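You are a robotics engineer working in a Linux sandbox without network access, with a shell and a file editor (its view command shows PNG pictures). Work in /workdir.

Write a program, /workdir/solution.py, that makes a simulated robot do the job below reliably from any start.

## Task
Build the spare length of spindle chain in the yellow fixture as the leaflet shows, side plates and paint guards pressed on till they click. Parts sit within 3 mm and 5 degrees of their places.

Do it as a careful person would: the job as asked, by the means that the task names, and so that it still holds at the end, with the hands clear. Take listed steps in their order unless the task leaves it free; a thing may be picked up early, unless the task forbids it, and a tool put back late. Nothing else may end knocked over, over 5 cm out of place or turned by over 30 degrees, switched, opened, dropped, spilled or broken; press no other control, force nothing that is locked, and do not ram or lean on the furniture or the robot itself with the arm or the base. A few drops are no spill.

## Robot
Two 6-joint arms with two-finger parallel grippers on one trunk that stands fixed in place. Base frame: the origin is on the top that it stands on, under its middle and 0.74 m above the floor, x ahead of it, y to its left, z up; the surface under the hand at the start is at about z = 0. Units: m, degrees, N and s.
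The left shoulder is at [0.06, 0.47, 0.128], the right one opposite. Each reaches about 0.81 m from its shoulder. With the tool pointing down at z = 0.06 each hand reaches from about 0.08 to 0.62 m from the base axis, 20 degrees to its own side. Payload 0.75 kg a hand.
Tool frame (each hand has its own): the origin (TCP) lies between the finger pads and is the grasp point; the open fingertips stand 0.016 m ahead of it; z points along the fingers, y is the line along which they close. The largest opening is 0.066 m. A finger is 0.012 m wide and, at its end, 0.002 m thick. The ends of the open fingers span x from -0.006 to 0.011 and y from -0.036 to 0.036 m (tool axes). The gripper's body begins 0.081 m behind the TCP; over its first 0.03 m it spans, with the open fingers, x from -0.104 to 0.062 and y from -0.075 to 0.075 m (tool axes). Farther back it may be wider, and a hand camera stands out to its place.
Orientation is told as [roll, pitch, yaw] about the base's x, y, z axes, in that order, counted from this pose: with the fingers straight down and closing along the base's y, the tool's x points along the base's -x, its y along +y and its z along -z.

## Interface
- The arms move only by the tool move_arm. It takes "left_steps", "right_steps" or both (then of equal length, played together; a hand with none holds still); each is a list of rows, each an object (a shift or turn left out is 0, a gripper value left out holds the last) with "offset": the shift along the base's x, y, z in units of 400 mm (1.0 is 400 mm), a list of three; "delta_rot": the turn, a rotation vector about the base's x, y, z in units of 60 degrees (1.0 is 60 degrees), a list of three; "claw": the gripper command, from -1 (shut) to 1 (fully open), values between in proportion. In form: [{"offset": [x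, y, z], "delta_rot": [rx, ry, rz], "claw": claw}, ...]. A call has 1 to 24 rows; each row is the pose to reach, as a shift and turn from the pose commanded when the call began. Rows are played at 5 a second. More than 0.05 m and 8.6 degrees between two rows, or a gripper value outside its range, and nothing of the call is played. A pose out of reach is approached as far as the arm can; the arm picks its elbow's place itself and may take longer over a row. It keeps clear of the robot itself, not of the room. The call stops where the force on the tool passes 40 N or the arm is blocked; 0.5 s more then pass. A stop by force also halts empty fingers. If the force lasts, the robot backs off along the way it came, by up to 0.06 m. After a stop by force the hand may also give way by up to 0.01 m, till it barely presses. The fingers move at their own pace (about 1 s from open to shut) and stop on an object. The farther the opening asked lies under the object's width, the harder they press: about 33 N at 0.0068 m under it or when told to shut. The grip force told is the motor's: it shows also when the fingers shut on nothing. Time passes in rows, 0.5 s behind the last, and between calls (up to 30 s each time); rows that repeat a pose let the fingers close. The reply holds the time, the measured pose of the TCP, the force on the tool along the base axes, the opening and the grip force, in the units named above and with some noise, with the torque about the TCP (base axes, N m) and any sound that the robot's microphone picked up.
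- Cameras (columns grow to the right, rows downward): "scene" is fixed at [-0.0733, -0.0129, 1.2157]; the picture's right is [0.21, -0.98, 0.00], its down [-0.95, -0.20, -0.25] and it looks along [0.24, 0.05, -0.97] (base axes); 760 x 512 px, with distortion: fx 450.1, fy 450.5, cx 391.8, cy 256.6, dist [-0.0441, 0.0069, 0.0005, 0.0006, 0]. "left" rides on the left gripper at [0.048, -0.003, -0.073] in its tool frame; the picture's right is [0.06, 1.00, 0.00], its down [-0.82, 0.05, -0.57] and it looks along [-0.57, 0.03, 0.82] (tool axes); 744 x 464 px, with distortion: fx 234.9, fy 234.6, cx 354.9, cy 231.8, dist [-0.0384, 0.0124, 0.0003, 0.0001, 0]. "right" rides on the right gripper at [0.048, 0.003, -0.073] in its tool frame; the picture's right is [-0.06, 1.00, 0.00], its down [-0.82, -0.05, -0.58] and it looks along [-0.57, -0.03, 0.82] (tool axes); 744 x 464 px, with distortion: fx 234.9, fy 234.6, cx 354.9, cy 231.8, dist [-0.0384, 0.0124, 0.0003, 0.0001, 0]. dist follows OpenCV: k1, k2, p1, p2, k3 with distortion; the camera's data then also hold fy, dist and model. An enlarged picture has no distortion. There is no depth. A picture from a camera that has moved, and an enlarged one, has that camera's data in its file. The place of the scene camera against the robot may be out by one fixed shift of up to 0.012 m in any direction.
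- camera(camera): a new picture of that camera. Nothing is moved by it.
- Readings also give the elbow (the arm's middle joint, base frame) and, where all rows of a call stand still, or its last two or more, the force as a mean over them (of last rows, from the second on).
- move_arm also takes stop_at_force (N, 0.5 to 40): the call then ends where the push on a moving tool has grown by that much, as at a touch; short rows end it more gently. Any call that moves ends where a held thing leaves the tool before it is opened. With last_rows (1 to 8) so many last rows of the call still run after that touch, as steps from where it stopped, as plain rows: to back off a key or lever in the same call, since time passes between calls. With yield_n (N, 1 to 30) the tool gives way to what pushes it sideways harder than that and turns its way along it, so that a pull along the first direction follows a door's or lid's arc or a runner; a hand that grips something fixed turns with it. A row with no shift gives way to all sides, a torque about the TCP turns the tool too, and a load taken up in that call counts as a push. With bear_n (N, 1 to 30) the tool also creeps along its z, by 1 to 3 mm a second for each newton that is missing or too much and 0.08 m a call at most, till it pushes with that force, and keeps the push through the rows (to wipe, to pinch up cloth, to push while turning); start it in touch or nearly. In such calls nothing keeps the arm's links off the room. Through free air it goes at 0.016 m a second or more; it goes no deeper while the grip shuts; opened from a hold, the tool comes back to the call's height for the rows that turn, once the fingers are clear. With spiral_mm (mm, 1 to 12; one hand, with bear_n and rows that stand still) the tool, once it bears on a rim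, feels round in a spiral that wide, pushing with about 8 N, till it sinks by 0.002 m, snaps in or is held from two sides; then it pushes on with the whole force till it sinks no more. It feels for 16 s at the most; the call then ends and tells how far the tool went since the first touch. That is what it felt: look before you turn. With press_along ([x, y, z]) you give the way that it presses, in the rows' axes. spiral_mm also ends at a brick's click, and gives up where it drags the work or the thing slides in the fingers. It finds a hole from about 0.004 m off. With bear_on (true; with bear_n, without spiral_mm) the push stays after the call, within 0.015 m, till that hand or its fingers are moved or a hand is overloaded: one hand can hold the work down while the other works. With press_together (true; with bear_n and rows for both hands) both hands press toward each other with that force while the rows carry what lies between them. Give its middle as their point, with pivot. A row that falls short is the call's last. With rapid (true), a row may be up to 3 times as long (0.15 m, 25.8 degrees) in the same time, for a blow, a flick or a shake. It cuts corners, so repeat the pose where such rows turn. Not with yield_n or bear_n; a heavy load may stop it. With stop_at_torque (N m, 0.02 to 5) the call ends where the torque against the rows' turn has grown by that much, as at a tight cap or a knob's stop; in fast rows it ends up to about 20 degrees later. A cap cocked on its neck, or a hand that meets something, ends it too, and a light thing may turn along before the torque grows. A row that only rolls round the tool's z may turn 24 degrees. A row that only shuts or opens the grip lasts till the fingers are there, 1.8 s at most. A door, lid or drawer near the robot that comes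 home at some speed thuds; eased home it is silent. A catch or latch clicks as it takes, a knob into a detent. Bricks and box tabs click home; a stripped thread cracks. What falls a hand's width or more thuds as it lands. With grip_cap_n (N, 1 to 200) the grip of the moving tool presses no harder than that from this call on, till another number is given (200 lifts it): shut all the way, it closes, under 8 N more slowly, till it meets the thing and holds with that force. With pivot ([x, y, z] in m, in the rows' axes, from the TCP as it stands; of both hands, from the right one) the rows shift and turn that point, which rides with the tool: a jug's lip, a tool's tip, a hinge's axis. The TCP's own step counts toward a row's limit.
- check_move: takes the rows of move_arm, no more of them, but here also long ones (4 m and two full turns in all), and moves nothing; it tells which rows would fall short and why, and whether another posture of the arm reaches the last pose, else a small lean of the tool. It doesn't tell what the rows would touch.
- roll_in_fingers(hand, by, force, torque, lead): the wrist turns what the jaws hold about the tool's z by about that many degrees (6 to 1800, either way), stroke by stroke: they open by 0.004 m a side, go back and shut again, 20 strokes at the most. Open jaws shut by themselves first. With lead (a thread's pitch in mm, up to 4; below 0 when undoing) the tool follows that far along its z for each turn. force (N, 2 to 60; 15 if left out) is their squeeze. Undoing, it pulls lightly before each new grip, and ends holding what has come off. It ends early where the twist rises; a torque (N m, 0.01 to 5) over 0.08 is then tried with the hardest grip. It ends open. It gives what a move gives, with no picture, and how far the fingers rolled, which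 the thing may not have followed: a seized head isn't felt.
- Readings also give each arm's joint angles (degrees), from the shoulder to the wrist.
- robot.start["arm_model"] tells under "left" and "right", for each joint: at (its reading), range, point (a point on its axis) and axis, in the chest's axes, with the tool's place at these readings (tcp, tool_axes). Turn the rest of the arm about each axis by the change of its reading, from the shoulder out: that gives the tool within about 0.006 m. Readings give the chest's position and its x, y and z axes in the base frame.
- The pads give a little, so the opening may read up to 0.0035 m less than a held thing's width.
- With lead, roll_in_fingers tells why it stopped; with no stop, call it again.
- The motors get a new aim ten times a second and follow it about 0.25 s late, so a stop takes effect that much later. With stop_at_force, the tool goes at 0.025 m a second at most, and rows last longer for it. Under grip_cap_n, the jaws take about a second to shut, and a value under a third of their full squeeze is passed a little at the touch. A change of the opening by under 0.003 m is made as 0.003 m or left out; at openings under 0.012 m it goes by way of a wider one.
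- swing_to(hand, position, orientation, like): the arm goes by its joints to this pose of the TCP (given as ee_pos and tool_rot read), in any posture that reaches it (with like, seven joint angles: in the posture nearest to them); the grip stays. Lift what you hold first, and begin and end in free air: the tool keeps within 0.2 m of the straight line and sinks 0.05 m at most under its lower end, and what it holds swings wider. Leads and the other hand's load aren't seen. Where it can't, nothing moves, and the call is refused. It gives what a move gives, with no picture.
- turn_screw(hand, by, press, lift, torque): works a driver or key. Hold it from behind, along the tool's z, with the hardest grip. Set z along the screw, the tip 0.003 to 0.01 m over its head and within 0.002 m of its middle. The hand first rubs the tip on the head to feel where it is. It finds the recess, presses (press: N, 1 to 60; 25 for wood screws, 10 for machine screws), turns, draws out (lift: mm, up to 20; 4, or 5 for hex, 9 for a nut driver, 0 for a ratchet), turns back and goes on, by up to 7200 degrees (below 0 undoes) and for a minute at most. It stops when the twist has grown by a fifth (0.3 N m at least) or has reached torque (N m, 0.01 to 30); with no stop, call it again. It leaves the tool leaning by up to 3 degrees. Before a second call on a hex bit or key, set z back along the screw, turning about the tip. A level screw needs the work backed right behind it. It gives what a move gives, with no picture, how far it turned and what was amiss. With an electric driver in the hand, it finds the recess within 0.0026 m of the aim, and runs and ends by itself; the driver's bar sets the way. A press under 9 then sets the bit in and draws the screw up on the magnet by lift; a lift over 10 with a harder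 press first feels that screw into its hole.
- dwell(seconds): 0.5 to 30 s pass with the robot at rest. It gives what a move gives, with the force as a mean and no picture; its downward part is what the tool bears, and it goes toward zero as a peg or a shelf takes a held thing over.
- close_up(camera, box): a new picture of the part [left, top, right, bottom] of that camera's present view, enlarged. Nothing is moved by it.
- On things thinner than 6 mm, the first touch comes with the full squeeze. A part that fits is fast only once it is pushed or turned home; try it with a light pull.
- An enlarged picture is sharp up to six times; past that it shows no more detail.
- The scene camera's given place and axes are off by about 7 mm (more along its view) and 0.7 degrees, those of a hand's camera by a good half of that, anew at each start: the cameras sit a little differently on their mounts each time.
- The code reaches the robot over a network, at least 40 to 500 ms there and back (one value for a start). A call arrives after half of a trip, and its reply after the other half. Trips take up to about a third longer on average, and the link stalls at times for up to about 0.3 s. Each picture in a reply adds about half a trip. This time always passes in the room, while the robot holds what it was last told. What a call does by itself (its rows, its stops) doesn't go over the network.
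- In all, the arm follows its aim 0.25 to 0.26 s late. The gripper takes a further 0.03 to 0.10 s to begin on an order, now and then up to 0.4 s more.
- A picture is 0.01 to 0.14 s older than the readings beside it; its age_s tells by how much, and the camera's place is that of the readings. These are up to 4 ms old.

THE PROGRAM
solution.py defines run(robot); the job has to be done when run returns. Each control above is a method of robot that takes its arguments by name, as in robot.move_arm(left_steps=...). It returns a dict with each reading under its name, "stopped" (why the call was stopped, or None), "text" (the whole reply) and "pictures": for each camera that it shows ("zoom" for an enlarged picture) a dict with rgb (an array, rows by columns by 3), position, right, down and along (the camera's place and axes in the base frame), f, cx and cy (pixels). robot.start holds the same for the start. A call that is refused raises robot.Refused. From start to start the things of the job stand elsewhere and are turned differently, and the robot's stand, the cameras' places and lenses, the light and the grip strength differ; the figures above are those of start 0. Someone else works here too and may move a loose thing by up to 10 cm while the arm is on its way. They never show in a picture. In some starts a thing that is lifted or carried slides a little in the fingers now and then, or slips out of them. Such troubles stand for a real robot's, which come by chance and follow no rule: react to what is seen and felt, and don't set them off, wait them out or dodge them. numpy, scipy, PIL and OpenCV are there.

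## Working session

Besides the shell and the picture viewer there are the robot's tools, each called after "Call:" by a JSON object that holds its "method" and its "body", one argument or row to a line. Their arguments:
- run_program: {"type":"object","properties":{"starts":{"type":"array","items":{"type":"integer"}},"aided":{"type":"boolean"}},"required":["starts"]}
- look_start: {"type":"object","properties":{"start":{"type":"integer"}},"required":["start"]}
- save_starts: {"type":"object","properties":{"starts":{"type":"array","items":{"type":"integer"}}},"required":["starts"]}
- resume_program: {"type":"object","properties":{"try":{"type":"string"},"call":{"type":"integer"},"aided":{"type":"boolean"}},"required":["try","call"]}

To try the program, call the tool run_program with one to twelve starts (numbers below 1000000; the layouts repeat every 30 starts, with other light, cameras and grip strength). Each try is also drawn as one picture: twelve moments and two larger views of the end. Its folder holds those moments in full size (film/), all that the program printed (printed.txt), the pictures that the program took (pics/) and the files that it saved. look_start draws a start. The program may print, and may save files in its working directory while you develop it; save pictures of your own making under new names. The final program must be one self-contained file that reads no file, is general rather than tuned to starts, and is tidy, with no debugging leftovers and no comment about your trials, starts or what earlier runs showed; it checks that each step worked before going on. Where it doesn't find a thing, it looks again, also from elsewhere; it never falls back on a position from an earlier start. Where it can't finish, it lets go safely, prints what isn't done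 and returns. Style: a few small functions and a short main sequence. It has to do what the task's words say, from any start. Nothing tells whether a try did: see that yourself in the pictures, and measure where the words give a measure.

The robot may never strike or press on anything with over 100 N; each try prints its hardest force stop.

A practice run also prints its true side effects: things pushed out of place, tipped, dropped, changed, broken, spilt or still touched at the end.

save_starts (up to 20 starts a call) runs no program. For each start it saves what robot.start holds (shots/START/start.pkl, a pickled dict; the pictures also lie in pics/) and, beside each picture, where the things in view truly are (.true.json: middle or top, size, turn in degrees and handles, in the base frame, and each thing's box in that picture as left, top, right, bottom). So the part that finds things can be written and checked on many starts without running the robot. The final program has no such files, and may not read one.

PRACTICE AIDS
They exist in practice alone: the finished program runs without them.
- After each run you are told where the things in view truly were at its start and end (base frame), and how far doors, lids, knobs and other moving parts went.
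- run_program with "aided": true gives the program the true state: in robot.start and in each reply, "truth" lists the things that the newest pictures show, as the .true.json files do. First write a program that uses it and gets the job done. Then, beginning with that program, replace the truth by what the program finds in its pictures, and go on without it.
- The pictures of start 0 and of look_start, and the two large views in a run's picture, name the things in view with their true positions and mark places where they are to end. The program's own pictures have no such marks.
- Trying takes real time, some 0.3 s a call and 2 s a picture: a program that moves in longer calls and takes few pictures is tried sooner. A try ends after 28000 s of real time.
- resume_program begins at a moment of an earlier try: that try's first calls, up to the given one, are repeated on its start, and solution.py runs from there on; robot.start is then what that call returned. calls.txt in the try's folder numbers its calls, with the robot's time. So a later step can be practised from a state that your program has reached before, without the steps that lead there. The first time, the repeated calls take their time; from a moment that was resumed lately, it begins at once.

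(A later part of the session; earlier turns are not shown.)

```bash
cd /workdir; cat src/e_plan.py src/f_cell.py src/g_find.py
```

```text
from d_hand import *
# ---------------------------------------------------------------- keeping clear

LOWEST = np.array([-170, -60, -58, -110, 12, -172]) * DEG
HIGHEST = np.array([170, 68, 75, 110, 120, 172]) * DEG
RANDOM = np.random.default_rng(0)


def patch(a, b, c, d, across, along):
    """Balls (x, y, z, radius) that fill the patch between the rows a-b and c-d, given in mm."""
    return np.linspace(np.linspace(a, b, across), np.linspace(c, d, across), along).reshape(-1, 4) * MM


def row(a, b, count):
    return np.linspace(a, b, count) * MM


FINGER_BALLS = np.r_[patch((-2, .8, 14.7, 1.3), (6, .8, 14.7, 1.3), (-8, 8, -15, 6), (7, 9.5, -15, 7), 3, 7),
                     patch((-11, 10, -27, 8), (11, 11, -27, 9), (-17, 13, -60, 12), (19, 13, -52, 13), 3, 3)]
BODY_BALLS = np.r_[patch((-10, -60, -94, 25), (10, -60, -94, 25), (-10, 60, -94, 25), (10, 60, -94, 25), 2, 6),
                   row((52, 0, -79, 18), (30, 0, -95, 16), 2), row((-88, 0, -113, 35), (0, 0, -130, 33), 3)]
WRIST_BALLS = row((0, 0, -165, 32), (0, 0, -200, 34), 2)
FOREARM_BALLS = row((0, 0, 0, 42), (240, 0, 0, 32), 6)
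UPPER_BALLS = row((0, 0, 150, 32), (0, 0, 300, 38), 4)

TOP = [(np.eye(4), np.array([(300, 0, -101, 900, 1200, 100, 1)]) * MM)]
# The wall to the left, the feet of the arms and the camera's pole.
ROOM = [(np.eye(4), np.array([(300, 671, 400, 900, 100, 500, 1), (0, 0, 20, 0, 0, 45, 52)]
                             + [(60, y, 0, 0, 0, 80, 75) for y in (-470, 470)]
                             + [(60, y, -60, 0, 0, 0, 125) for y in (-470, 470)]) * MM),
        (pose(0.08 * Z, -17 * DEG * Y), np.array([(0, 0, 250, 0, 0, 250, 38)]) * MM)]
# What may stand on the table before it has been looked at.
UNSEEN = [(np.eye(4), np.array([(300, 0, 0, 400, 900, 100, 1), (550, 0, 0, 200, 900, 175, 1)]) * MM),
          (pose(0.45 * X), LEAFLET.boxes * (1, 1, 1, 1, 5, 1, 1))]


class Obstacles:
    """Rounded boxes, from pairs of a pose and the boxes in it."""

    def __init__(self, groups):
        backs = np.concatenate([inv(T @ pose(boxes[:, :3])) for T, boxes in groups])
        sizes = np.concatenate([boxes[:, 3:] for _, boxes in groups]).astype(np.float32)
        self.backs, self.half, self.rounding = backs[:, :3].transpose(1, 2, 0).astype(np.float32), sizes[:, :3].T, sizes[:, 3]

    def distance(self, points):
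        points = np.concatenate([points, np.ones_like(points[..., :1])], -1).astype(np.float32)
        squares = sum(np.maximum(abs(points @ self.backs[k]) - self.half[k], 0) ** 2 for k in range(3))
        return (np.sqrt(squares) - self.rounding).min(-1)

    def room(self, balls):
        return (self.distance(balls[..., :3]) - balls[..., 3]).min(-1)


def arm_boxes(hand):
    links = chain(hand.shoulder, hand.joints())
    return [(links[k], np.array(boxes) * MM) for k, boxes in
            ((1, [(0, 0, 150, 0, 0, 150, 45)]), (2, [(150, 0, 0, 150, 0, 0, 45)]), (6, [(-20, 0, -90, 60, 45, 80, 35)]))]


def balls_of(kind, T):
    """Balls that fill a thing's boxes at the pose T."""
    balls = []
    for box in kind.boxes:
        radius = max(box[6], 3 * MM)
        ticks = [np.linspace(c - h, c + h, int(np.ceil(1.3 * h / radius)) + 1) for c, h in zip(box[:3], box[3:6])]
        balls += [(*apply(T, point), radius) for point in np.stack(np.meshgrid(*ticks), -1).reshape(-1, 3)]
    return np.array(balls)


def clearance(hand, obstacles, q, gap, load=np.zeros((0, 4))):
    """The least distance of arm, hand and load from the obstacles and from one another, for each row of q."""
    links, finger = chain(hand.shoulder, q), FINGER_BALLS + (0, gap / 2, 0, 0)
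    groups = [(6, BODY_BALLS), (2, FOREARM_BALLS), (1, UPPER_BALLS), (6, np.r_[WRIST_BALLS, finger, finger * (1, -1, 1, 1), load])]
    places = [(links[k][:, None, :3, :3] @ balls[:, :3, None])[..., 0] + links[k][:, None, :3, 3] for k, balls in groups]
    outer = obstacles.distance(np.concatenate(places, 1)) - np.concatenate([balls[:, 3] for _, balls in groups])
    own = norm(places[0][:, :, None] - places[1][:, None], axis=3) - BODY_BALLS[:, 3, None] - FOREARM_BALLS[:, 3]
    return np.minimum(outer.min(1), own.min((1, 2)) + 0.01)


def hidden(hand, obstacles, tool, point):
    """Whether something stands in the camera's line of sight to the point, or close behind it."""
    eye = apply(tool, hand.mount()[:3, 3])
    line = point + np.outer(np.r_[-0.7:-0.2:0.04, 0.25:1:0.06], point - eye)
    return bool((obstacles.distance(line) < 2 * MM)[line[:, 2] > 0.07].any())


def strain(q):
    """How awkward postures are, a nearly straight arm most of all; infinite outside the range that is used."""
    room = np.minimum(q - LOWEST, HIGHEST - q)
    return np.where((room > 0).all(-1), np.exp(-room.clip(0) / (12 * DEG)) @ (0.6, 0.6, 3, 0.6, 0.6, 0.6), np.inf)


def find_path(hand, obstacles, goal, gap, load):
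    """Rows of joint angles on a smooth, clear curve from where the arm is to the goal."""
    start = hand.joints()

    def curve(bend):
        return lambda t: start + np.outer(t, goal - start) + 3 * np.outer(t * (1 - t) ** 2, bend[0]) + 3 * np.outer(t * t * (1 - t), bend[1])

    ends = clearance(hand, obstacles, np.array([start, goal]), gap, load) - 0.002
    for margin, size in product((0.012, 0.008, 0.004), np.linspace(0, 1, 300)):
        bend = [0.9 * size ** 0.6 * (RANDOM.uniform(0.2, 1) * np.array([0, -1, 0, 0, 0.7, 0]) + RANDOM.normal(size=6) * (.3, .1, .4, .5, .4, .8))
                + sign * (goal - start) / 3 * RANDOM.choice([0, 1]) for sign in (-1, 1)]
        path = curve(bend)
        q = path(np.linspace(0, 1, 20))
        if size and ((q < np.minimum(LOWEST, start) - 2 * DEG) | (q > np.maximum(HIGHEST, start) + 2 * DEG)).any():
            continue
        for count in (12, int(strides(hand.shoulder, q).sum() * 8) + 12):
            t = np.linspace(0, 1, count)
            gone = np.r_[0, np.cumsum(strides(hand.shoulder, path(t)))] * 0.048
            needed = margin * np.minimum(1, np.minimum(ends[0] / margin + 12 * gone, ends[1] / margin + 12 * (gone[-1] - gone)))
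            if (clearance(hand, obstacles, path(t), gap, load) < needed).any():
                break
        else:
            return path(np.interp(eased(gone[-1] / 0.044) * gone[-1], gone, t))
    raise Trouble(f'no clear way for the {hand.side} arm')
from e_plan import *
# ---------------------------------------------------------------- the work place

# Tool places, turns about the vertical and tilts from which the table is looked over; the first is the arm's rest.
VIEWPOINTS = {'left': [((0.31, 0.38, 0.26), 0, 0), ((0.26, 0.14, 0.25), 0, -12), ((0.20, 0.20, 0.25), 180, 5), ((0.27, 0.15, 0.21), -90, 10),
                       ((0.37, 0.22, 0.25), 0, 0), ((0.26, 0.22, 0.24), 80, -15)],
              'right': [((0.30, -0.47, 0.26), 0, 0), ((0.27, -0.10, 0.25), 0, -12), ((0.20, -0.12, 0.25), 180, 5), ((0.27, -0.13, 0.21), 90, 10),
                        ((0.40, -0.12, 0.26), 0, 12)]}
SIGHTING_FLOOR = np.diag(np.square([0.3 * MM] * 3 + [0.1 * DEG] * 3))


def tool_pose(place, yaw, tilt):
    return pose(place, yaw * DEG * Z) @ pose(turn=-tilt * DEG * Y) @ DOWN


class Thing:
    """seat is a part's pose on the fixture once it has been set in; it is loose till nothing more is to be done to it."""

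    def __init__(self, kind, T):
        self.kind, self.pose, self.seat, self.loose = kind, T, None, True

    def middle(self):
        return apply(self.pose, self.kind.middle)


class Cell:
    """The robot and what is known of the things around it.

    vacated lists the kinds and poses of parts that are gone from there, upset the kinds of which one was lost.
    doubt grows while a step keeps failing, and lets chance into the choice of a way."""

    def __init__(self, robot):
        self.hands = [Hand(robot, side) for side in ('left', 'right')]
        self.fixture, self.things, self.sightings, self.fences, self.border = None, [], [], [], None
        self.vacated, self.upset, self.doubt = [], [], 0.0

    def other(self, hand):
        return self.hands[hand is self.hands[0]]

    def all(self, kind):
        return [thing for thing in self.things if thing.kind is kind]

    def free(self, kind):
        return [thing for thing in self.all(kind) if thing.seat is None]

    def next_parts(self, kind):
        """The parts to choose from; one that lies astray on the fixture comes first."""
        astray = [thing for thing in self.free(kind) if (abs(apply(inv(self.fixture.pose), thing.middle())[:2]) < (0.15, 0.03)).all()]
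        return astray or self.free(kind)

    def seated(self):
        return [thing for thing in self.things if thing.seat is not None]

    def missing(self):
        return [kind for kind in NEEDED if len(self.all(kind)) < NEEDED[kind]]

    def lose(self, thing):
        self.things.remove(thing)
        self.upset.append(thing.kind)

    def seats(self, step):
        """The poses that a step of the leaflet has still to fill."""
        taken = [thing.seat[0, 3] for thing in self.all(step.kind) if thing.seat is not None]
        return [self.fixture.pose @ pose((u * MM, 0, step.height * MM)) for u in step.places if all(abs(u * MM - t) > 0.01 for t in taken)]

    def cover(self):
        """The tall things, which may hide others."""
        return [(thing.kind.solids, thing.pose) for thing in self.things if thing.kind in SPINDLES]

    def standing(self, without=()):
        """The boxes of all that stands on the table."""
        return ROOM + self.fences + [(thing.pose, thing.kind.boxes) for thing in self.things if thing not in without]

    def obstacles(self, hand, without=None, arms=True):
        unseen = [] if all(self.all(kind) for kind in STANDS) else UNSEEN
        return Obstacles(TOP + self.standing((without, hand.held)) + unseen + (arm_boxes(self.other(hand)) if arms else []))

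    def move(self, hand, goal, gap=None):
        """Takes the tool to the goal on a clear way, the other arm having gone to its rest."""
        self.rest(self.other(hand))
        self.travel(hand, goal, gap)

    def resting(self, hand):
        return norm(hand.miss(tool_pose(*VIEWPOINTS[hand.side][0]), np.zeros(3))) < 0.05

    def rest(self, hand):
        if not self.resting(hand):
            self.travel(hand, tool_pose(*VIEWPOINTS[hand.side][0]))

    def travel(self, hand, goal, gap=None):
        hand.lag = np.zeros(6)
        slid = [hand.in_hand, hand.in_hand @ pose(-0.015 * Z)] if hand.held else []
        load = np.concatenate([np.zeros((0, 4))] + [balls_of(hand.held.kind, T) for T in slid])
        hand.play(find_path(hand, self.obstacles(hand), joints_for(hand.shoulder, goal), max(hand.gap, gap or 0), load), gap)

    def sight(self, view, T, weight):
        """Notes where a view shows the fixture."""
        self.sightings.append((view.hand, view.joints, inv(view.camera()) @ T, inv(inv(weight + 1e-3 * np.eye(6)) + SIGHTING_FLOOR)))

    def calibrate(self, rounds=3):
        """Finds the arms' errors and the fixture's place that explain all sightings best."""
        x = np.r_[twist(self.fixture.pose)[[0, 1, 5]], self.hands[0].errors, self.hands[1].errors]
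        prior = np.diag(np.r_[0.0, 0, 0, ARM_SPREAD ** -2, ARM_SPREAD ** -2])
        for _ in range(rounds):
            trials = x + 1e-6 * np.eye(len(x) + 1, len(x), -1)
            fixtures, A, b = pose(trials[:, :3] * (1, 1, 0), trials[:, :3] * Z), prior.copy(), -prior @ x
            for hand, read, seen, weight in self.sightings:
                errors = np.split(trials[:, 3:], 2, axis=1)[self.hands.index(hand)]
                misses = twist(inv(hand.camera(read, errors) @ seen) @ fixtures)
                J, W = (misses[1:] - misses[0]).T * 1e6, weight / (1 + misses[0] @ weight @ misses[0] / 12)
                A, b = A + J.T @ W @ J, b - J.T @ W @ misses[0]
            x = x + np.linalg.solve(A, b)
        self.fixture.pose = pose(x[:3] * (1, 1, 0), x[:3] * Z)
        self.hands[0].errors, self.hands[1].errors = np.split(x[3:], 2)
        for thing in self.seated():
            thing.pose = self.fixture.pose @ thing.seat


def find_fingertips(hand):
    """Sets where the camera sits on the hand from a picture of the open fingers."""
    view = hand.look(apply(hand.tool(), np.array([(0, -50, 16), (0, 50, 16), (25, 0, 16), (-15, 0, 0)]) * MM))
    fingers, view.fingers, tool = view.fingers, [], view.camera() @ inv(hand.mount())
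    T, score, _ = fit([view], fingers, tool, [4 * MM] * 3 + [1e-4] * 3, np.array([12, 6, 3, 1]) * MM)
    hand.shift = hand.shift - (inv(tool) @ T)[:3, 3]
    return score
from f_cell import *
# ---------------------------------------------------------------- finding things

LEVEL = np.array([10 * MM, 10 * MM, 1 * MM, 0.01, 0.01, 0.3])


def nearest_turn(kind, T, like):
    """Of the poses that look the same as T, the one nearest to like."""
    options = T @ kind.turns
    return options[norm(twist(inv(like) @ options)[:, 3:], axis=1).argmin()]


def area(x_low, x_high, y_low, y_high):
    return (TABLE[..., 0] > x_low) & (TABLE[..., 0] < x_high) & (TABLE[..., 1] > y_low) & (TABLE[..., 1] < y_high)


def register(cell, views):
    """Finds the fixture in the views, and by it the errors of the arms."""
    known = len(cell.sightings)
    for view in views:
        guesses = [cell.fixture.pose] if cell.fixture else []
        if not any(sighting[0] is view.hand for sighting in cell.sightings):
            guesses += matches(top_view([view], 12 * MM), FIXTURE, np.eye(4), area(0.1, 0.42, -0.2, 0.3), 2)
        fits = [fit([view], FIXTURE.solids, T, [0.02] * 3 + [0.06] * 3, np.array([20, 12, 6, 3]) * MM) for T in guesses]
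        T, score, weight = max(fits, key=lambda found: found[1], default=(None, 0, None))
        if score > 0.55:
            cell.fixture = cell.fixture or Thing(FIXTURE, T)
            cell.sight(view, nearest_turn(FIXTURE, T, cell.fixture.pose), weight)
            cell.calibrate()
    if cell.fixture:
        del cell.sightings[known:]
        for view in views:
            T, score, weight = fit([view], FIXTURE.solids, cell.fixture.pose, [0.005] * 3 + [0.02] * 3, np.array([8, 4, 2]) * MM)
            if score > 0.55:
                cell.sight(view, T, weight)
        cell.calibrate()


def examine(views, kind, T, cover, askew=False):
    """Lays a thing that rests near T on the views; returns its pose and how good the match is, up to 1."""
    good = [view for view in views if view.shows(apply(inv(view.camera()) @ T, kind.points)).mean() > 0.3
            and norm(view.camera()[:3, 3] - T[:3, 3]) < 2.2 * view.camera()[2, 3]]
    T = fit_askew(good, kind, T, cover)[0] if askew else T
    T, score, _ = fit(good, kind.solids, T, LEVEL, np.array([9, 5, 2]) * MM, cover, level_frame(kind, T))
    colour = score - agreement(good, BLACK_SPINDLE, T, cover) if kind is SILVER_SPINDLE else agreement(good, kind, T, cover)
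    return T, (score + colour) / 2 * (1 if len(good) > 1 else 0.85)


def cells_near(boxes):
    """The cells of the table on which these boxes stand."""
    near = Obstacles(boxes).distance(TABLE[::2, ::2] + 10 * MM * Z) < 4 * MM
    return near.repeat(2, 0).repeat(2, 1)[:len(TABLE), :TABLE.shape[1]]


def free_cells(cell):
    """The cells of the table that are ours and on which nothing known stands."""
    return ~cells_near(cell.standing()) & (TABLE[..., 1] > cell.border - 0.02)


def find_border(cell, top):
    """Fences off what lies beyond the yellow line to the right."""
    yellow = top[..., 2].mean(0) * (TABLE[0, :, 1] < -0.15)
    cell.border = TABLE[0, yellow.argmax(), 1] if yellow.max() > 0.25 else TABLE[0, 0, 1]
    boxes = np.array([(450, -125, 0, 270, 100, 25, 1), (450, -150, 0, 270, 100, 95, 1), (620, -150, 0, 120, 100, 260, 1)])
    cell.fences = [(pose(cell.border * Y), boxes * MM)]


def find_stand(cell, views, top, kind, allowed, before):
    """Adds the rack, the tray or the leaflet; if the views do not show it, it stays where it was known before."""
    found = [examine(views, kind, T, cell.cover()) for T in before + matches(top, kind, np.eye(4), allowed & free_cells(cell), 3)]
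    for T, _ in sorted(found, key=lambda match: -match[1])[:1]:
        found += [examine(views, kind, T @ pose(way * np.ptp(kind.points, axis=0) / 15), cell.cover()) for way in (X, -X, Y, -Y)]
    T, quality = max(found + [(T, 0.36) for T in before], key=lambda match: match[1], default=(None, 0))
    if quality > 0.35:
        cell.things.append(Thing(kind, T))
        cell.things[-1].quality = quality  #DEV


def slots(cell):
    """The kinds and poses of the parts that the tray and the rack may hold."""
    return ([(SIDE_PLATE, tray.pose @ pose((0, v * MM, 20 * MM))) for tray in cell.all(TRAY) for v in TRAY_ROWS]
            + [(kind, rack.pose @ pose((u * MM, 0, 10 * MM))) for rack in cell.all(RACK) for u in RACK_PEGS for kind in SPINDLES])


def claimed(cell, thing):
    """Whether something known is already where the thing would be."""
    loose = [other for kind in NEEDED for other in cell.free(kind)]
    bodies = [(other.pose, other.kind.boxes if other in loose else other.kind.boxes[:1]) for other in cell.things if other.kind is not LEAFLET]
    room = Obstacles(TOP + ROOM + bodies).room(balls_of(thing.kind, thing.pose))
    return room < -4 * MM or any(norm(other.middle() - thing.middle()) < 0.012 for other in loose + cell.all(thing.kind))


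def add_parts(cell, found, least):
    """Adds the best of the parts that were found, till their numbers are full."""
    for kind, T, quality in sorted(found, key=lambda match: -match[2]):
        if quality > least and kind in cell.missing() and not claimed(cell, Thing(kind, T)):
            cell.things.append(Thing(kind, T))
            cell.things[-1].quality = quality  #DEV


def find_parts(cell, views, likely, possible):
    """Adds the parts that the views show near the guesses; one of a kind that has fallen may lie askew.

    Likely places need less evidence, and places that a part was seen to have left need more."""
    def match(kind, guess, bonus, askew=False):
        T, quality = examine(views, kind, guess, cell.cover(), askew)
        left = any(other is kind and norm(apply(T, kind.middle) - apply(was, kind.middle)) < 0.015 for other, was in cell.vacated)
        return kind, T, quality + bonus - 0.12 * left

    found = [match(*guess, 0.12 * (k < len(likely))) for k, guess in enumerate(likely + possible) if guess[0] in cell.missing()]
    add_parts(cell, [entry for entry in found if entry[0] not in cell.upset or entry[2] > 0.65], 0.42)
    for kind in set(cell.missing()) & set(cell.upset):
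        others = sorted((entry for entry in found if entry[0] is kind and not claimed(cell, Thing(*entry[:2]))), key=lambda entry: -entry[2])
        found += [match(kind, T, -0.04, True) for _, T, _ in others[:6]]
    add_parts(cell, found, 0.42)
    cell.found = getattr(cell, 'found', []) + found  #DEV


def take_stock(cell, views):
    """Finds all anew that is not yet on the fixture."""
    top, known = top_view(views, 5 * MM), [(thing.kind, thing.pose) for thing in cell.things if thing.seat is None]
    if cell.border is None:
        find_border(cell, top)
    cell.things = [cell.fixture] + cell.seated()
    for kind, allowed in zip(STANDS, (area(0.2, 0.7, -1, 1), area(0, 0.5, -1, 1), area(0.4, 0.7, -0.2, 0.55))):
        find_stand(cell, views, top, kind, allowed, [T for other, T in known if other is kind])
    find_parts(cell, views, [slot for slot in slots(cell) if slot[0] not in cell.upset], [])
    free, stands = free_cells(cell), cells_near([(thing.pose, thing.kind.boxes) for thing in cell.things if thing.kind in (FIXTURE, RACK, TRAY)])
    guesses = cell.vacated[-2:] + [(step.kind, T) for step in LEAFLET_STEPS if step.kind in cell.upset for T in cell.seats(step)]
    for kind in cell.missing():
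        allowed = free & ((abs(TABLE[..., 1] - cell.border) > 0.012) | (kind is not SIDE_PLATE))
        rests = kind.rests if kind in cell.upset else kind.rests[:kind in (PIN_LINK, ROLLER_LINK, GUARD)]
        guesses += [(kind, T) for rest in rests for T in matches(top, kind, rest, allowed, 10)]
        for height in (12 * MM, 22 * MM) if kind in cell.upset else ():
            high = top_view(views, height + 5 * MM)
            guesses += [(kind, raised(T, height)) for rest in rests for T in matches(high, kind, rest, stands, 5)]
    find_parts(cell, views, known + [slot for slot in slots(cell) if slot[0] in cell.upset], guesses)
    return top  #DEV


def look_over(cell, hand, scatter):
    """Pictures from the hand's viewpoints, shifted by up to scatter and raised where something stands in the way."""
    views = []
    for place, yaw, tilt in VIEWPOINTS[hand.side][1:] + VIEWPOINTS[hand.side][:hand.side == 'left']:
        shifts = scatter * RANDOM.uniform(-1, 1, (20, 3))
        goals = np.array([tool_pose(np.add(place, (dx, dy, 0.004 * k)), yaw + 500 * turn, tilt) for k, (dx, dy, turn) in enumerate(shifts)])
        q = joints_for(hand.shoulder, goals)
        good = np.isfinite(strain(q)) & (clearance(hand, cell.obstacles(hand, arms=False), q, OPEN) > 0.015)
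        if good.any():
            cell.move(hand, goals[good][0], OPEN)
            if not hand.shift.any():
                find_fingertips(hand)
            views.append(hand.look())
    return views


def survey(cell):
    """Looks the table over, and again from elsewhere if something is not found."""
    views = []
    for again in (bool(cell.fixture), True):
        views += [view for hand in cell.hands for view in look_over(cell, hand, 0.06 * again)]
        if not all(any(sighting[0] is hand for sighting in cell.sightings) for hand in cell.hands):
            register(cell, views)
        if cell.fixture:
            take_stock(cell, views)
            note('stock', [(thing.kind.name[:3], *np.round(thing.middle() * 1000).astype(int).tolist(), round(float(getattr(thing, 'quality', 0)), 2)) for thing in cell.things if thing.seat is None])  #DEV
            dump((cell, views), 'survey%d.pkl' % cell.hands[0].robot.n)  #DEV
            if not cell.missing() and all(cell.all(kind) for kind in STANDS):
                return
```

```bash
cd /workdir; cat src/h_take.py src/i_set.py
```

```text
from g_find import *
# ---------------------------------------------------------------- taking a part

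AWKWARD = 6.0
IN_FINGERS = np.array([2 * MM, 0.7 * MM, 2 * MM, 0.03, 0.06, 0.03])


def efforts(cell, hand, thing, poses, tool, gap):
    """How awkward, tight and blind it is to bring the tool down on a thing at each of the poses; infinite where it can't be done.

    Also returns, for each pose, the one that looks alike and is the easiest."""
    options = np.array(poses)[:, None] @ thing.kind.turns
    tools, heights = options @ tool, np.array([0, 0.012, 0.03, thing.kind.rise])
    level = (abs(tools[..., 2, 1]) < (0.135 if len(thing.kind.turns) > 2 else 0.5)) & (tools[..., 2, 2] < 0.1)
    costs, least, best = np.full(level.shape, np.inf), np.full(len(poses), np.inf), options[:, 0].copy()
    costs[level] = strain(joints_for(hand.shoulder, raised(tools[level], heights[:, None]))).max(0) + 6 * abs(tools[level][:, 2, 1])
    if np.isfinite(costs).any():
        obstacles = cell.obstacles(hand, thing, arms=False)
        for i, k in zip(*np.unravel_index(costs.argsort(None), costs.shape)):
            if costs[i, k] + 0.1 < least[i]:
                room = clearance(hand, obstacles, joints_for(hand.shoulder, raised(tools[i, k], heights)), gap).min()
                cost = costs[i, k] + 3 * np.exp(-room / (3 * MM)) + 1.5 * hidden(hand, obstacles, tools[i, k], options[i, k, :3, 3])
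                if cost < least[i] and room > 0.5 * MM:
                    least[i], best[i] = cost, options[i, k]
    return least, best


class Plan:
    """Which hand takes a thing with which hold, and the poses of the thing at the start and at the goal."""

    def __init__(self, cost=np.inf, thing=None, hand=None, hold=None, start=None, goal=None):
        self.cost, self.thing, self.hand, self.hold, self.start, self.goal = cost, thing, hand, hold, start, goal


def best_plan(cell, things, goals, holds, onward=0.0):
    """The easiest way to bring one of the things to one of the goals; onward adds a cost for each goal."""
    best = Plan()
    for hold, hand, thing in product(sorted(holds, key=lambda hold: hold.cost), cell.hands, things):
        liking = hold.cost + cell.doubt * RANDOM.uniform(-0.5, 0.5)
        if liking + np.min(onward) < best.cost:
            (taking,), (start,) = efforts(cell, hand, thing, [thing.pose], hold.tool, hold.opening)
            if liking + taking + np.min(onward) < best.cost:
                setting, ends = efforts(cell, hand, thing, goals, hold.tool, hold.opening)
                costs = liking + taking + setting + onward
                if costs.min() < best.cost:
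                    best = Plan(costs.min(), thing, hand, hold, start, ends[costs.argmin()])
    return best


def free_places(cell, thing, rests, count=120):
    """Poses chosen by chance in which the thing could rest on the table, clear of all else."""
    places = RANDOM.uniform((0.08, cell.border + 0.04, 0), (0.45, 0.4, 0), (10 * count, 3))
    poses = pose(places, np.outer(RANDOM.uniform(-np.pi, np.pi, len(places)), Z)) @ np.array(rests)[RANDOM.integers(len(rests), size=len(places))]
    balls, ground = balls_of(thing.kind, np.eye(4)), Obstacles(cell.standing([thing]))
    rooms = np.array([ground.room(np.c_[apply(T, balls[:, :3]), balls[:, 3]]) for T in poses])
    return poses[rooms > min(0.02, rooms.max() / 2)][:count]


def find_detour(cell, later, thing, goals, limit):
    """A plan to lay a thing where it can be taken to one of the goals at a cost under the limit, once the cell is as it will be later."""
    kind = thing.kind
    places = free_places(cell, thing, [np.eye(4)] if kind in SPINDLES else kind.rests[:1])
    ways = [(hold.cost + efforts(later, hand, thing, goals, hold.tool, hold.opening)[0].min(), hand, hold)
            for hand, hold in product(cell.hands, kind.holds) if hold.sink or kind is not SIDE_PLATE]
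    onward = np.min([cost + efforts(later, hand, thing, places, hold.tool, hold.opening)[0]
                     for cost, hand, hold in sorted(ways, key=lambda way: way[0])[:4]], axis=0)
    best = onward.argsort()[:25]
    return best_plan(cell, [thing], places[best], kind.holds + kind.spare, np.where(onward < limit, onward, np.inf)[best])


def around(kind, T, margin):
    return np.concatenate([apply(T, kind.points) + d * margin for d in (X, -X, Y, -Y)])


def spot(hand, thing, widely, spread, cover=()):
    """Sets the pose of a thing that should be near from a close picture, and tells whether it is there."""
    view = hand.look(around(thing.kind, thing.pose, (16 if widely else 5) * MM))
    T, score, _ = best_fit([view], thing.kind.solids, nearby(thing.pose, (9 if widely else 3) * MM), spread,
                           np.array((7, 4, 2, 1) if widely else (3, 1.5, 1)) * MM, cover, level_frame(thing.kind, thing.pose))
    note('spot', thing.kind.name, score, view=view, items=[(thing.kind, T)], step=six(inv(thing.pose) @ T))  #DEV
    thing.pose = T if score > 0.3 else thing.pose
    return score > 0.3


def take(cell, plan):
    """Looks at the thing from above and from close by, grips it and lifts it."""
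    hand, thing, hold, kind = plan.hand, plan.thing, plan.hold, plan.thing.kind
    note('TAKE', kind.name, hand.side, (kind.holds + kind.spare).index(hold), plan.cost, thing.middle() * 1000, plan.goal[:3, 3] * 1000)  #DEV
    thing.pose = plan.start
    cell.move(hand, raised(thing.pose @ hold.tool, kind.rise), hold.opening)
    for widely, heights in ((True, (kind.rise - 0.004, 0.012)), (False, (-hold.sink,))):
        if not spot(hand, thing, widely, [5 * MM, 5 * MM, 2 * MM, 0.01, 0.01, 0.1]):
            give_up(cell, plan, f'a {kind.name} is not where it was')
        for height in heights:
            hand.line(raised(thing.pose @ hold.tool, height), 0.012)
    hand.set_gap(0)
    note('gripped', hand.gap * 1000, miss=six(inv(thing.pose @ hold.tool) @ hand.tool()), F=hand.force())  #DEV
    if not hold.width - 4.5 * MM < hand.gap < hold.width + 2 * MM:
        hand.set_gap(hold.opening)
        give_up(cell, plan, f'the fingers missed a {kind.name}')
    hand.held, hand.in_hand = thing, inv(hand.tool()) @ thing.pose
    hand.in_hand[1, 3] -= apply(hand.in_hand, hold.contact)[1]
    cell.vacated.append((kind, thing.pose))
    hand.lift(kind.rise)
    note('lifted', hand.gap * 1000)  #DEV


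def give_up(cell, plan, why):
    """Draws the open fingers back from a thing, which has to be found anew."""
    plan.hand.line(raised(plan.thing.pose @ plan.hold.tool, plan.thing.kind.rise), 0.012)
    cell.lose(plan.thing)
    cell.vacated.append((plan.thing.kind, plan.thing.pose))
    raise Trouble(why)


def let_go(hand):
    thing, hand.held = hand.held, None
    thing.pose = hand.tool() @ hand.in_hand
    hand.set_gap(hand.gap + 9 * MM)
    hand.lift(thing.kind.rise)


def lay_down(cell, hand, goal, drop=0.0):
    """Lays what the hand holds on the table; where the fingers stand out below it, it is let go that much higher."""
    thing = hand.held
    cell.move(hand, raised(goal, drop + thing.kind.rise) @ inv(hand.in_hand))
    find_in_fingers(hand, hand.look(around(thing.kind, hand.part(), 0.02)), (), True)
    hand.line(raised(goal, drop + 8 * MM) @ inv(hand.in_hand), 0.012)
    hand.line(raised(goal, drop - 2 * MM) @ inv(hand.in_hand), 0.004)
    note('laid', F=hand.force(), off=six(inv(goal) @ hand.part()))  #DEV
    let_go(hand)
    thing.pose = goal


def put_away(cell, hand):
    """Lays what the hand holds on the table wherever that is the easiest."""
    for drop in (0.0, 0.008, 0.02):
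        places = raised(free_places(cell, hand.held, hand.held.kind.rests), drop)
        costs, places = efforts(cell, hand, hand.held, places, inv(hand.in_hand), hand.gap + 9 * MM)
        if costs.min() < np.inf:
            return lay_down(cell, hand, raised(places[costs.argmin()], -drop), drop)
    raise Trouble(f'no place to lay a {hand.held.kind.name} down')


def find_in_fingers(hand, view, cover, widely):
    """Sets the pose of the held part in the fingers, in which it may have slid or turned."""
    if hand.gap < 2 * MM:
        raise Trouble(f'a {hand.held.kind.name} has slipped out of the fingers')
    tool, kind, tips = hand.tool(), hand.held.kind, hand.tool() @ pose(10 * MM * Z)
    guesses = [hand.part()]
    if widely:
        guesses += [raised(hand.part(), -drop * MM) for drop in (7, 16, 25, 34)[:4 if kind in SPINDLES else 1]]
        guesses += [tips @ pose(turn=turn * DEG * Y) @ inv(tips) @ hand.part() for turn in (-14, 14)]
    spread, reach = IN_FINGERS * (1 + widely), np.array((6, 3, 1.5, 1) if widely else (3, 1.5, 1)) * MM
    T, score, _ = best_fit([view], kind.solids, guesses, spread, reach, cover, inv(hand.part()) @ tips)
    note('  in fingers', score, six(inv(tool) @ T @ inv(hand.in_hand)), hand.gap * 1000)  #DEV
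    if score > 0.28:
        hand.in_hand = inv(tool) @ T
    elif not widely:
        find_in_fingers(hand, view, cover, True)
from h_take import *
# ---------------------------------------------------------------- setting a part in

NEAR_SEAT = np.array([(-50, -32, 0), (50, 32, 0), (-50, 32, 0), (50, -32, 0)]) * MM
# One picture tells least about distance, so later attempts aim nearer and farther, in units of a step's aim.
AIMS_ALONG_VIEW = (0, 0, 1.5, -1.5, 3, -3, 0)
PUSHES = (7, 12, 17, 21, 25, 29, 33, 36, 39, 42, 46, 50)
TIPS = 16 * MM * Z


def built(cell, seat):
    """The solids of the fixture and of what sits in it, as seen from a seat."""
    things = [(FIXTURE, np.eye(4))] + [(thing.kind, thing.seat) for thing in cell.seated()]
    return [solid.at(inv(seat) @ T) for kind, T in things for solid in kind.solids]


def locate(cell, hand):
    """Learns more of the arm's errors from a wide picture of the fixture, and returns where that shows it."""
    view, cover = hand.look(), [(hand.held.kind.solids, hand.part())] if hand.held else []
    guesses = [cell.fixture.pose @ pose(along * X) for along in (0, -0.01, 0.01)]
    T, score, weight = best_fit([view], built(cell, np.eye(4)), guesses, [0.006] * 3 + [0.02] * 3, np.array([10, 5, 2.5]) * MM, cover)
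    before = hand.tool()  #DEV
    note('locate', score, view=view, items=[(built(cell, np.eye(4)), T)], step=(apply(cell.fixture.pose @ inv(T), before[:3, 3]) - before[:3, 3]) / MM)  #DEV
    if score < 0.4:
        return cell.fixture.pose
    seen = inv(view.camera()) @ T
    cell.sight(view, T, weight)
    cell.calibrate(2)
    note('  moved', (hand.tool() - before)[:3, 3] / MM)  #DEV
    return view.camera() @ seen


def find_seat(view, kind, solids, goal, cover):
    """Where a close view shows the seat that a wide one showed at the goal, which is trusted for distance and turn.

    A guard's seat is the tip of a spindle, which may lean."""
    ray = unit((goal - view.camera())[:3, 3])
    sight = pose(goal[:3, 3], unit(np.cross(Z, ray)) * np.arccos(ray[2]))
    spread = [2 * MM, 2 * MM, (0.15 if kind is PIN_LINK else 0.5) * MM] + [0.002] * 3
    goal, score, _ = fit([view], solids, goal, spread, np.array([6, 3, 1.5, 1]) * MM, cover, inv(goal) @ sight)
    if kind is GUARD:
        spindle = [solid.at(pose(-118 * MM * Z)) for solid in BLACK_SPINDLE.solids]
        tip, seen, _ = fit([view], spindle, goal, [2 * MM, 2 * MM, 0.5 * MM, 0.01, 0.01, 1e-4], np.array([8, 4, 2, 1]) * MM, cover)
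        note('  tip', seen, six(inv(goal) @ tip))  #DEV
        goal = pose(tip[:3, 3] - goal[:3, 3]) @ goal if seen > 0.45 else goal
    note('  seat', score)  #DEV
    return goal


def measure(hand, solids, goal, widely=False):
    """Finds the held part in the fingers and returns the pose of its seat, both from one picture."""
    kind = hand.held.kind
    view = hand.look(np.r_[around(kind, hand.part(), (6 + 8 * widely) * MM), apply(goal, NEAR_SEAT)])
    find_in_fingers(hand, view, [(solids, goal)], widely)
    seen = find_seat(view, kind, solids, goal, [(kind.solids, hand.part())])
    note('measure', view=view, items=[(kind, hand.part()), (solids, seen)], seat=six(inv(goal) @ seen), off=six(inv(seen) @ hand.part()))  #DEV
    return seen


def height(hand, goal):
    """How far the held part is above the goal, in mm."""
    return (hand.part() - goal)[2, 3] / MM


def fits_in(cell, hand, step, goal):
    """Whether the hand can bring what it holds down to the goal."""
    q = joints_for(hand.shoulder, raised(goal, np.array([0, step.entry + 6]) * MM) @ inv(hand.in_hand))
    return np.isfinite(strain(q)).all() and clearance(hand, cell.obstacles(hand), q, hand.gap).min() > -2 * MM


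def line_up(cell, hand, step, seat):
    """Carries the held part over the seat, or over another if it no longer fits in there; returns that seat and where it is seen."""
    for _ in range(3):
        cell.move(hand, raised(cell.fixture.pose @ seat, max(step.kind.rise, (step.entry + 25) * MM)) @ inv(hand.in_hand))
        place = locate(cell, hand) @ seat
        measure(hand, built(cell, seat), place, widely=True)
        if fits_in(cell, hand, step, cell.fixture.pose @ seat):
            return seat, place
        costs, goals = efforts(cell, hand, hand.held, cell.seats(step), inv(hand.in_hand), hand.gap + 9 * MM)
        note('OTHER SEAT', costs)  #DEV
        if costs.min() == np.inf:
            break
        seat = inv(cell.fixture.pose) @ goals[costs.argmin()]
    raise Trouble(f'a {step.kind.name} sits askew in the fingers')


def slide_down(hand, step, goal):
    """Lowers the part from just above its way in, gently at first."""
    hand.lift((step.entry - 7 - height(hand, goal)) * MM, 0.003)
    note('entered', off=six(inv(goal) @ hand.part()), F=hand.force())  #DEV
    if step.kind is PIN_LINK:
        if height(hand, goal) > 1.5:
            hand.feel_in()
            note('SPIRAL', off=six(inv(goal) @ hand.part()), F=hand.force())  #DEV
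    elif height(hand, goal) < step.entry - 3:
        hand.lift((-3 - height(hand, goal)) * MM, 0.005, stop_at_force=12)
        note('down', off=six(inv(goal) @ hand.part()), F=hand.force(), stop=bool(hand.reply['stopped']))  #DEV


def set_in(cell, hand, step, goal):
    """Carries the held part to its seat, lowers it in by sight and lets go."""
    thing, seat, hand.clicked = hand.held, inv(cell.fixture.pose) @ goal, False
    for along in AIMS_ALONG_VIEW:
        seat, place = line_up(cell, hand, step, seat)
        solids = built(cell, seat)
        hand.line(raised(place, (step.entry + 6) * MM) @ inv(hand.in_hand), 0.008)
        goal = measure(hand, solids, place)
        aside = along * step.aim * unit((goal - hand.camera(hand.read))[:3, 3] * (1, 1, 0)) + (step.entry + 2.5) * Z
        hand.settle(pose(aside * MM) @ goal @ inv(hand.in_hand), hand.in_hand[:3, 3], step.aim * MM)
        slide_down(hand, step, goal)
        goal = measure(hand, solids, place, widely=True)
        if height(hand, goal) < step.proud and norm((hand.part() - goal)[:2, 3]) < 4 * MM or hand.clicked:
            let_go(hand)
            return check_seated(cell, hand, thing, step, place, seat)
        note('RETRY')  #DEV
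        hand.lift((step.entry + 25 - height(hand, goal)) * MM, 0.006)
    raise Trouble(f'a {step.kind.name} does not go in')


def check_seated(cell, hand, thing, step, place, seat):
    """Makes sure that the part which was let go sits in its place."""
    kind, solids, view = thing.kind, built(cell, seat), hand.look(around(thing.kind, place, 0.03))
    goal = find_seat(view, kind, solids, place, [(kind.solids, place)])
    T, score, _ = fit([view], kind.solids, goal, [2 * MM] * 3 + [0.05] * 3, np.array([6, 3, 1.5, 1]) * MM, [(solids, goal)])
    if score < 0.4 and kind is not GUARD:
        T, score = fit_askew([view], kind, T, [(solids, goal)])
    off = inv(goal) @ T
    note('PLACED', kind.name, score, view=view, items=[(kind, T), (solids, goal)], off=six(off))  #DEV
    thing.pose = cell.fixture.pose @ seat @ off
    amiss = norm(off[:2, 3]) > 3 * MM or off[2, 3] > (3 + 3 * (kind is GUARD)) * MM or off[2, 2] < np.cos(step.lean * DEG)
    if not hand.clicked and (amiss if score > 0.3 else kind is not GUARD):
        if score < 0.4:
            cell.lose(thing)
        raise Trouble(f'a {kind.name} does not sit in its place')
    thing.pose, thing.seat, thing.loose = cell.fixture.pose @ seat, seat, kind.presses is not None and not hand.clicked


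def plan_press(cell, thing):
    """The hand, and its pose on the thing, that can press it with the least strain."""
    tools, ways = (thing.kind.turns[:, None] @ thing.kind.presses).reshape(-1, 4, 4), []
    for hand in cell.hands:
        q = joints_for(hand.shoulder, raised(thing.pose @ tools, np.array([[0], [0.02]])))
        costs = strain(q).max(0) + norm(bend(q[0], 30), axis=1) / (3 * DEG) + 8 * norm(tools[:, :2, 2], axis=1)
        costs += cell.doubt * RANDOM.uniform(0, 2, len(costs))
        ways += [(cost, hand, tool, q[:, k]) for k, (cost, tool) in enumerate(zip(costs, tools)) if cost < np.inf]
    for cost, hand, tool, q in sorted(ways, key=lambda way: way[0]):
        if clearance(hand, cell.obstacles(hand, thing, arms=False), q, 0).min() > 2.5 * MM:
            note('PRESS', thing.kind.name, hand.side, cost, q[0] / DEG, bend(q[0], 30) / DEG)  #DEV
            return hand, tool
    raise Trouble(f'no hand can press a {thing.kind.name}')


def push_till_click(hand, goal):
    """Pushes straight down from a touch at the goal, harder and harder, steering against any drift of the fingertips."""
    touch, q, aside = hand.aim, hand.joints(), np.zeros(3)

    def aims(forces, shifts):
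        return joints_for(hand.shoulder, pose(shifts) @ chain(hand.shoulder, touch + bend(q, forces))[-1])

    for force in PUSHES:
        hand.follow(aims([force - 2, force, force], aside), stop_at_force=40)
        miss = hand.miss(goal, TIPS)
        note('push', force, miss=miss / MM, aside=aside / MM, F=hand.force(), heard=hand.reply.get('heard'), stop=bool(hand.reply['stopped']))  #DEV
        if hand.clicked or hand.aim is None or norm(miss) > 0.016:
            break
        aside = aside - 0.5 * miss * (1, 1, 0)
    if hand.aim is not None:
        shares = np.array([0.6, 0.3, 0])
        hand.follow(aims(force * shares, np.outer(shares, aside)))


def press(cell, thing):
    """Presses a part down with the shut fingertips till it clicks."""
    hand, tool = plan_press(cell, thing)
    cell.move(hand, raised(thing.pose @ tool, 0.02), 0)
    locate(cell, hand)
    seen, others = Thing(thing.kind, thing.pose), [(other.kind.solids, other.pose) for other in cell.seated() if other is not thing]
    for widely, above in ((True, 8 * MM), (False, 2 * MM)):
        if not spot(hand, seen, widely, [3 * MM, 3 * MM, 2 * MM, 0.01, 0.01, 0.01], others) and widely:
            if cell.doubt > 0.5:
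                cell.lose(thing)
            raise Trouble(f'a {thing.kind.name} is not seen in its place')
        hand.line(raised(seen.pose @ tool, above), 0.008)
    hand.clicked = False
    hand.settle(raised(seen.pose @ tool, 2 * MM), TIPS, 1.2 * MM)
    hand.lift(-4 * MM, 0.003)
    push_till_click(hand, seen.pose @ tool)
    hand.lift(0.022)
    thing.loose = not hand.clicked
    if thing.loose:
        raise Trouble(f'a {thing.kind.name} has not clicked')
```

```bash
cd /workdir; cat src/j_main.py src/build.py dev/hooks.py dev/x10.py
```

```text
from i_set import *
# ---------------------------------------------------------------- the job


def foreseen(cell):
    """The cell as it will be when only the guards are left."""
    later = copy(cell)
    later.things = ([thing for thing in cell.things if thing.kind in (FIXTURE, GUARD, *STANDS) or thing.seat is not None]
                    + [Thing(step.kind, T) for step in LEAFLET_STEPS[:-1] for T in cell.seats(step)])
    return later


def move_aside(cell, later, things, goals, limit):
    """Lays one of the things where it is easier to take; tells whether there was a way to."""
    plan = min((find_detour(cell, later, thing, goals, limit) for thing in things), key=lambda plan: plan.cost, default=Plan())
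    if plan.hand:
        take(cell, plan)
        lay_down(cell, plan.hand, plan.goal)
    return bool(plan.hand)


def free_a_guard(cell):
    """Moves a guard that the chain would box in; tells whether there was one."""
    later = foreseen(cell)
    boxed = [guard for guard in cell.all(GUARD) if best_plan(later, [guard], [guard.pose], GUARD.holds + GUARD.spare).cost > AWKWARD]
    return move_aside(cell, later, boxed, cell.seats(LEAFLET_STEPS[-1]), AWKWARD)


def advance(cell, step):
    """Does the next thing that a step of the leaflet needs."""
    for thing in cell.all(step.kind):
        if thing.seat is not None and thing.loose:
            return press(cell, thing)
    if step.kind in cell.missing() or not all(cell.all(kind) for kind in STANDS):
        survey(cell)
    things = cell.next_parts(step.kind)
    if not things:
        raise Trouble(f'a {step.kind.name} is not to be found')
    if step.kind is not GUARD and free_a_guard(cell):
        return
    plan = best_plan(cell, things, cell.seats(step), step.kind.holds)
    if plan.cost > AWKWARD and move_aside(cell, cell, things, cell.seats(step), plan.cost - 2):
        return
    if not plan.hand:
        raise Trouble(f'no hand can bring a {step.kind.name} to its place')
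    take(cell, plan)
    set_in(cell, plan.hand, step, plan.goal)


def recover(cell):
    """Lifts the hands clear, lays down what they still hold and takes them to their rests."""
    for hand in cell.hands:
        if hand.held:
            hand.set_gap(0)
            if hand.gap < 2 * MM:
                cell.lose(hand.held)
                hand.held = None
        if clearance(hand, cell.obstacles(hand), hand.joints()[None], hand.gap)[0] < 0.02:
            hand.lift(0.04)
        if hand.held:
            put_away(cell, hand)
    for hand in cell.hands[::-1]:
        cell.rest(hand)


def persist(cell, done, action, tries=12):
    """Repeats an action till its work is done, recovering from what goes wrong; tells whether it was done."""
    failed = False
    while tries > 0 and not done():
        dump(cell, 'cell%d.pkl' % cell.hands[0].robot.n)  #DEV
        try:
            if failed:
                recover(cell)
            failed = False
            action()
            cell.doubt = 0.0
        except (Trouble, ValueError, cell.hands[0].robot.Refused) as trouble:
            print('Trying again:', trouble)
            note('TROUBLE', trouble, '' if isinstance(trouble, Trouble) else traceback.format_exc())  #DEV
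            failed, cell.doubt = True, min(cell.doubt + 0.5, 3)
        tries -= 1 if failed else 0.15
    return done()


def left_to_do(cell, step):
    return len(step.places) - sum(not thing.loose for thing in cell.all(step.kind))


def run(robot):
    robot = start(robot)  #DEV
    cell = Cell(robot)
    cell = resumed(robot) or cell  #DEV
    if persist(cell, lambda: cell.fixture, lambda: survey(cell), 1.5):
        for step in LEAFLET_STEPS:
            if not persist(cell, lambda: not left_to_do(cell, step), lambda: advance(cell, step)):
                break
    persist(cell, lambda: all(not hand.held and cell.resting(hand) for hand in cell.hands), lambda: recover(cell), 4)
    undone = [f'{left_to_do(cell, step)} x {step.kind.name}' for step in LEAFLET_STEPS if left_to_do(cell, step)]
    print('Not done: ' + ', '.join(undone) if undone else 'The chain is built.')
import glob,re,sys
src=''
for f in sorted(glob.glob('/workdir/src/[a-z]_*.py')):
    t=re.sub(r'^from [a-z]_\w+ import \*\n','',open(f).read(),flags=re.M).strip('\n')
    if len(sys.argv)==1:
        t=re.sub(r'^.*#DEV.*\n?','',t,flags=re.M); t=re.sub(r'\n\n\n(?= )','\n\n',t); t=re.sub(r'\n{4,}','\n\n\n',t).strip('\n')
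    src+=t+'\n\n\n'
src=src.rstrip('\n')+'\n'
if len(sys.argv)>1: src+='\n\n'+open('/workdir/dev/hooks.py').read()+(open(sys.argv[1]).read() if sys.argv[1]!='-' else '')
open('/workdir/solution.py','w').write(src); compile(src,'solution.py','exec'); print(src.count('\n'),'lines')
# ---- dev hooks
import pickle, time, sys, os, io, traceback
np.set_printoptions(linewidth=200,suppress=True,precision=2)
class Log:
    def __init__(s,robot,n=0):
        s._r=robot; s.start=robot.start; s.n=n; s.Refused=robot.Refused; s.t=robot.start['time']
        s._add('start',{},robot.start)
    def _add(s,name,kw,r):
        q={k:v for k,v in r.items() if k!='pictures'}; s.t=r.get('time',s.t)
        q['pictures']={c:{a:b for a,b in p.items() if a!='rgb'} for c,p in r.get('pictures',{}).items()}
        with open('log.pkl','ab') as f: pickle.dump((s.n,name,kw,q,time.time()),f)
    def __getattr__(s,name):
        f=getattr(s._r,name)
        def g(**kw):
            s.n+=1
            r=f(**kw); s._add(name,kw,r); return r
        return g
KINDS={k.name:k for k in list(globals().values()) if isinstance(k,Kind)}
class _P(pickle.Pickler):
    def persistent_id(s,o):
        if isinstance(o,Kind): return ('kind',o.name)
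        if isinstance(o,Log): return ('robot',)
        if isinstance(o,type) and o.__module__==__name__: return ('class',o.__name__)
    def reducer_override(s,o):
        if type(o).__module__==__name__ and not isinstance(o,type):
            d={k:v for k,v in o.__dict__.items() if k not in ('likeness','log','colour','reply','found')}
            return object.__new__,(type(o),),d
        return NotImplemented
def dump(obj,path,mode='wb'):
    with open(path,mode) as f: _P(f).dump(obj)
def undump(path,robot=None,many=False):
    class U(pickle.Unpickler):
        def persistent_load(s,p): return KINDS[p[1]] if p[0]=='kind' else robot if p[0]=='robot' else globals()[p[1]]
    out=[]
    with open(path,'rb') as f:
        while True:
            try: out.append(U(f).load())
            except EOFError: return out if many else out[0]
_look=Hand.look
def look(self,points=None):
    v=_look(self,points); v.n=self.robot.n; v.name='%03d_%s'%(v.n,self.side if points is None else 'zoom'); return v
Hand.look=look
def six(T): return twist(T)/([MM]*3+[DEG]*3)
def fmt(a):
    if isinstance(a,np.ndarray): return '['+' '.join('%.1f'%x for x in a.ravel())+']'
    return '%.2f'%a if isinstance(a,(float,np.floating)) else str(a)
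ROBOT=[None]
def note(*a,view=None,items=None,**k):
    r=ROBOT[0]
    if r is None: return
    with open('notes.txt','a') as f: print(r.n,'%.0fs'%r.t,*map(fmt,a),*[f'{x}={fmt(y)}' for x,y in k.items()],file=f)
    if view is not None:
        im=np.clip(view.colour-12,0,255); im=(255*(im/255)**.7).astype(np.uint8); eye=inv(view.camera())
        items=[(getattr(s,'solids',s),T) for s,T in items]
        for n,(solids,T) in enumerate(items):
            for p in outline(view,solids,eye@T,[(s,eye@t) for s,t in items[:n]],7)[1]:
                cv2.circle(im,tuple(np.round(p*16).astype(int)),14,[(255,0,0),(0,0,255),(255,0,255)][n%3],-1,cv2.LINE_AA,4)
        cv2.imwrite('o%04d.jpg'%view.n,im[...,::-1]); dump((view,[(s if len(s)<12 else None,T) for s,T in items]),'views.pkl','ab')
def start(robot):
    robot=ROBOT[0]=Log(robot); return robot
RESUME={}
def resumed(robot):
    if robot.start['time']<1: return None
    d,robot.n=RESUME[int(os.getcwd().split('start')[-1])]; cell=undump(f'/workdir/runs/{d}/cell{robot.n}.pkl',robot)
    for h in cell.hands: h.note(robot.start)
    cell.doubt=0.0
    return cell
_run=run
def run(robot):
    try: _run(robot)
    except Exception as e:
        open('crash.txt','w').write(traceback.format_exc()); print('CRASH',repr(e)[:100])

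# ---- forced drops (own fault injection, to test the recovery)
START = int(os.getcwd().split('start')[-1]) if 'start' in os.getcwd() else 0
DROPS = {PIN_LINK: [0, 1], ROLLER_LINK: [0, 0, 1], SIDE_PLATE: [1, 0, 1], SILVER_SPINDLE: [START % 2], BLACK_SPINDLE: [0, 1 - START % 2], GUARD: [0, 1]}
OVER = {1: (PIN_LINK, 3), 14: (ROLLER_LINK, 4), 10: (SIDE_PLATE, 3), 16: (GUARD, 4)}
_take, _line_up = take, line_up
ARMED, _lift = [], Hand.lift
def lift(hand, *a, **k):
    if ARMED:
        ARMED.clear(); _lift(hand, 0.042); hand.set_gap(hand.gap + 5 * MM); raise Trouble('forced drop')
    _lift(hand, *a, **k)
Hand.lift = lift
def take(cell, plan):
    kind = plan.thing.kind
    if DROPS[kind] and DROPS[kind].pop(0): ARMED.append(1)
    try: _take(cell, plan)
    finally: ARMED.clear()
def line_up(cell, hand, step, seat):
    r = _line_up(cell, hand, step, seat)
    if OVER.get(START) == (step.kind, len(step.places) - len(cell.seats(step)) + 1):
        del OVER[START]
        hand.line(pose(RANDOM.uniform(-0.01, 0.01, 3) * (1, 1, 0)) @ hand.tool()); hand.set_gap(hand.gap + 5 * MM); raise Trouble('forced drop over the fixture')
    return r
```

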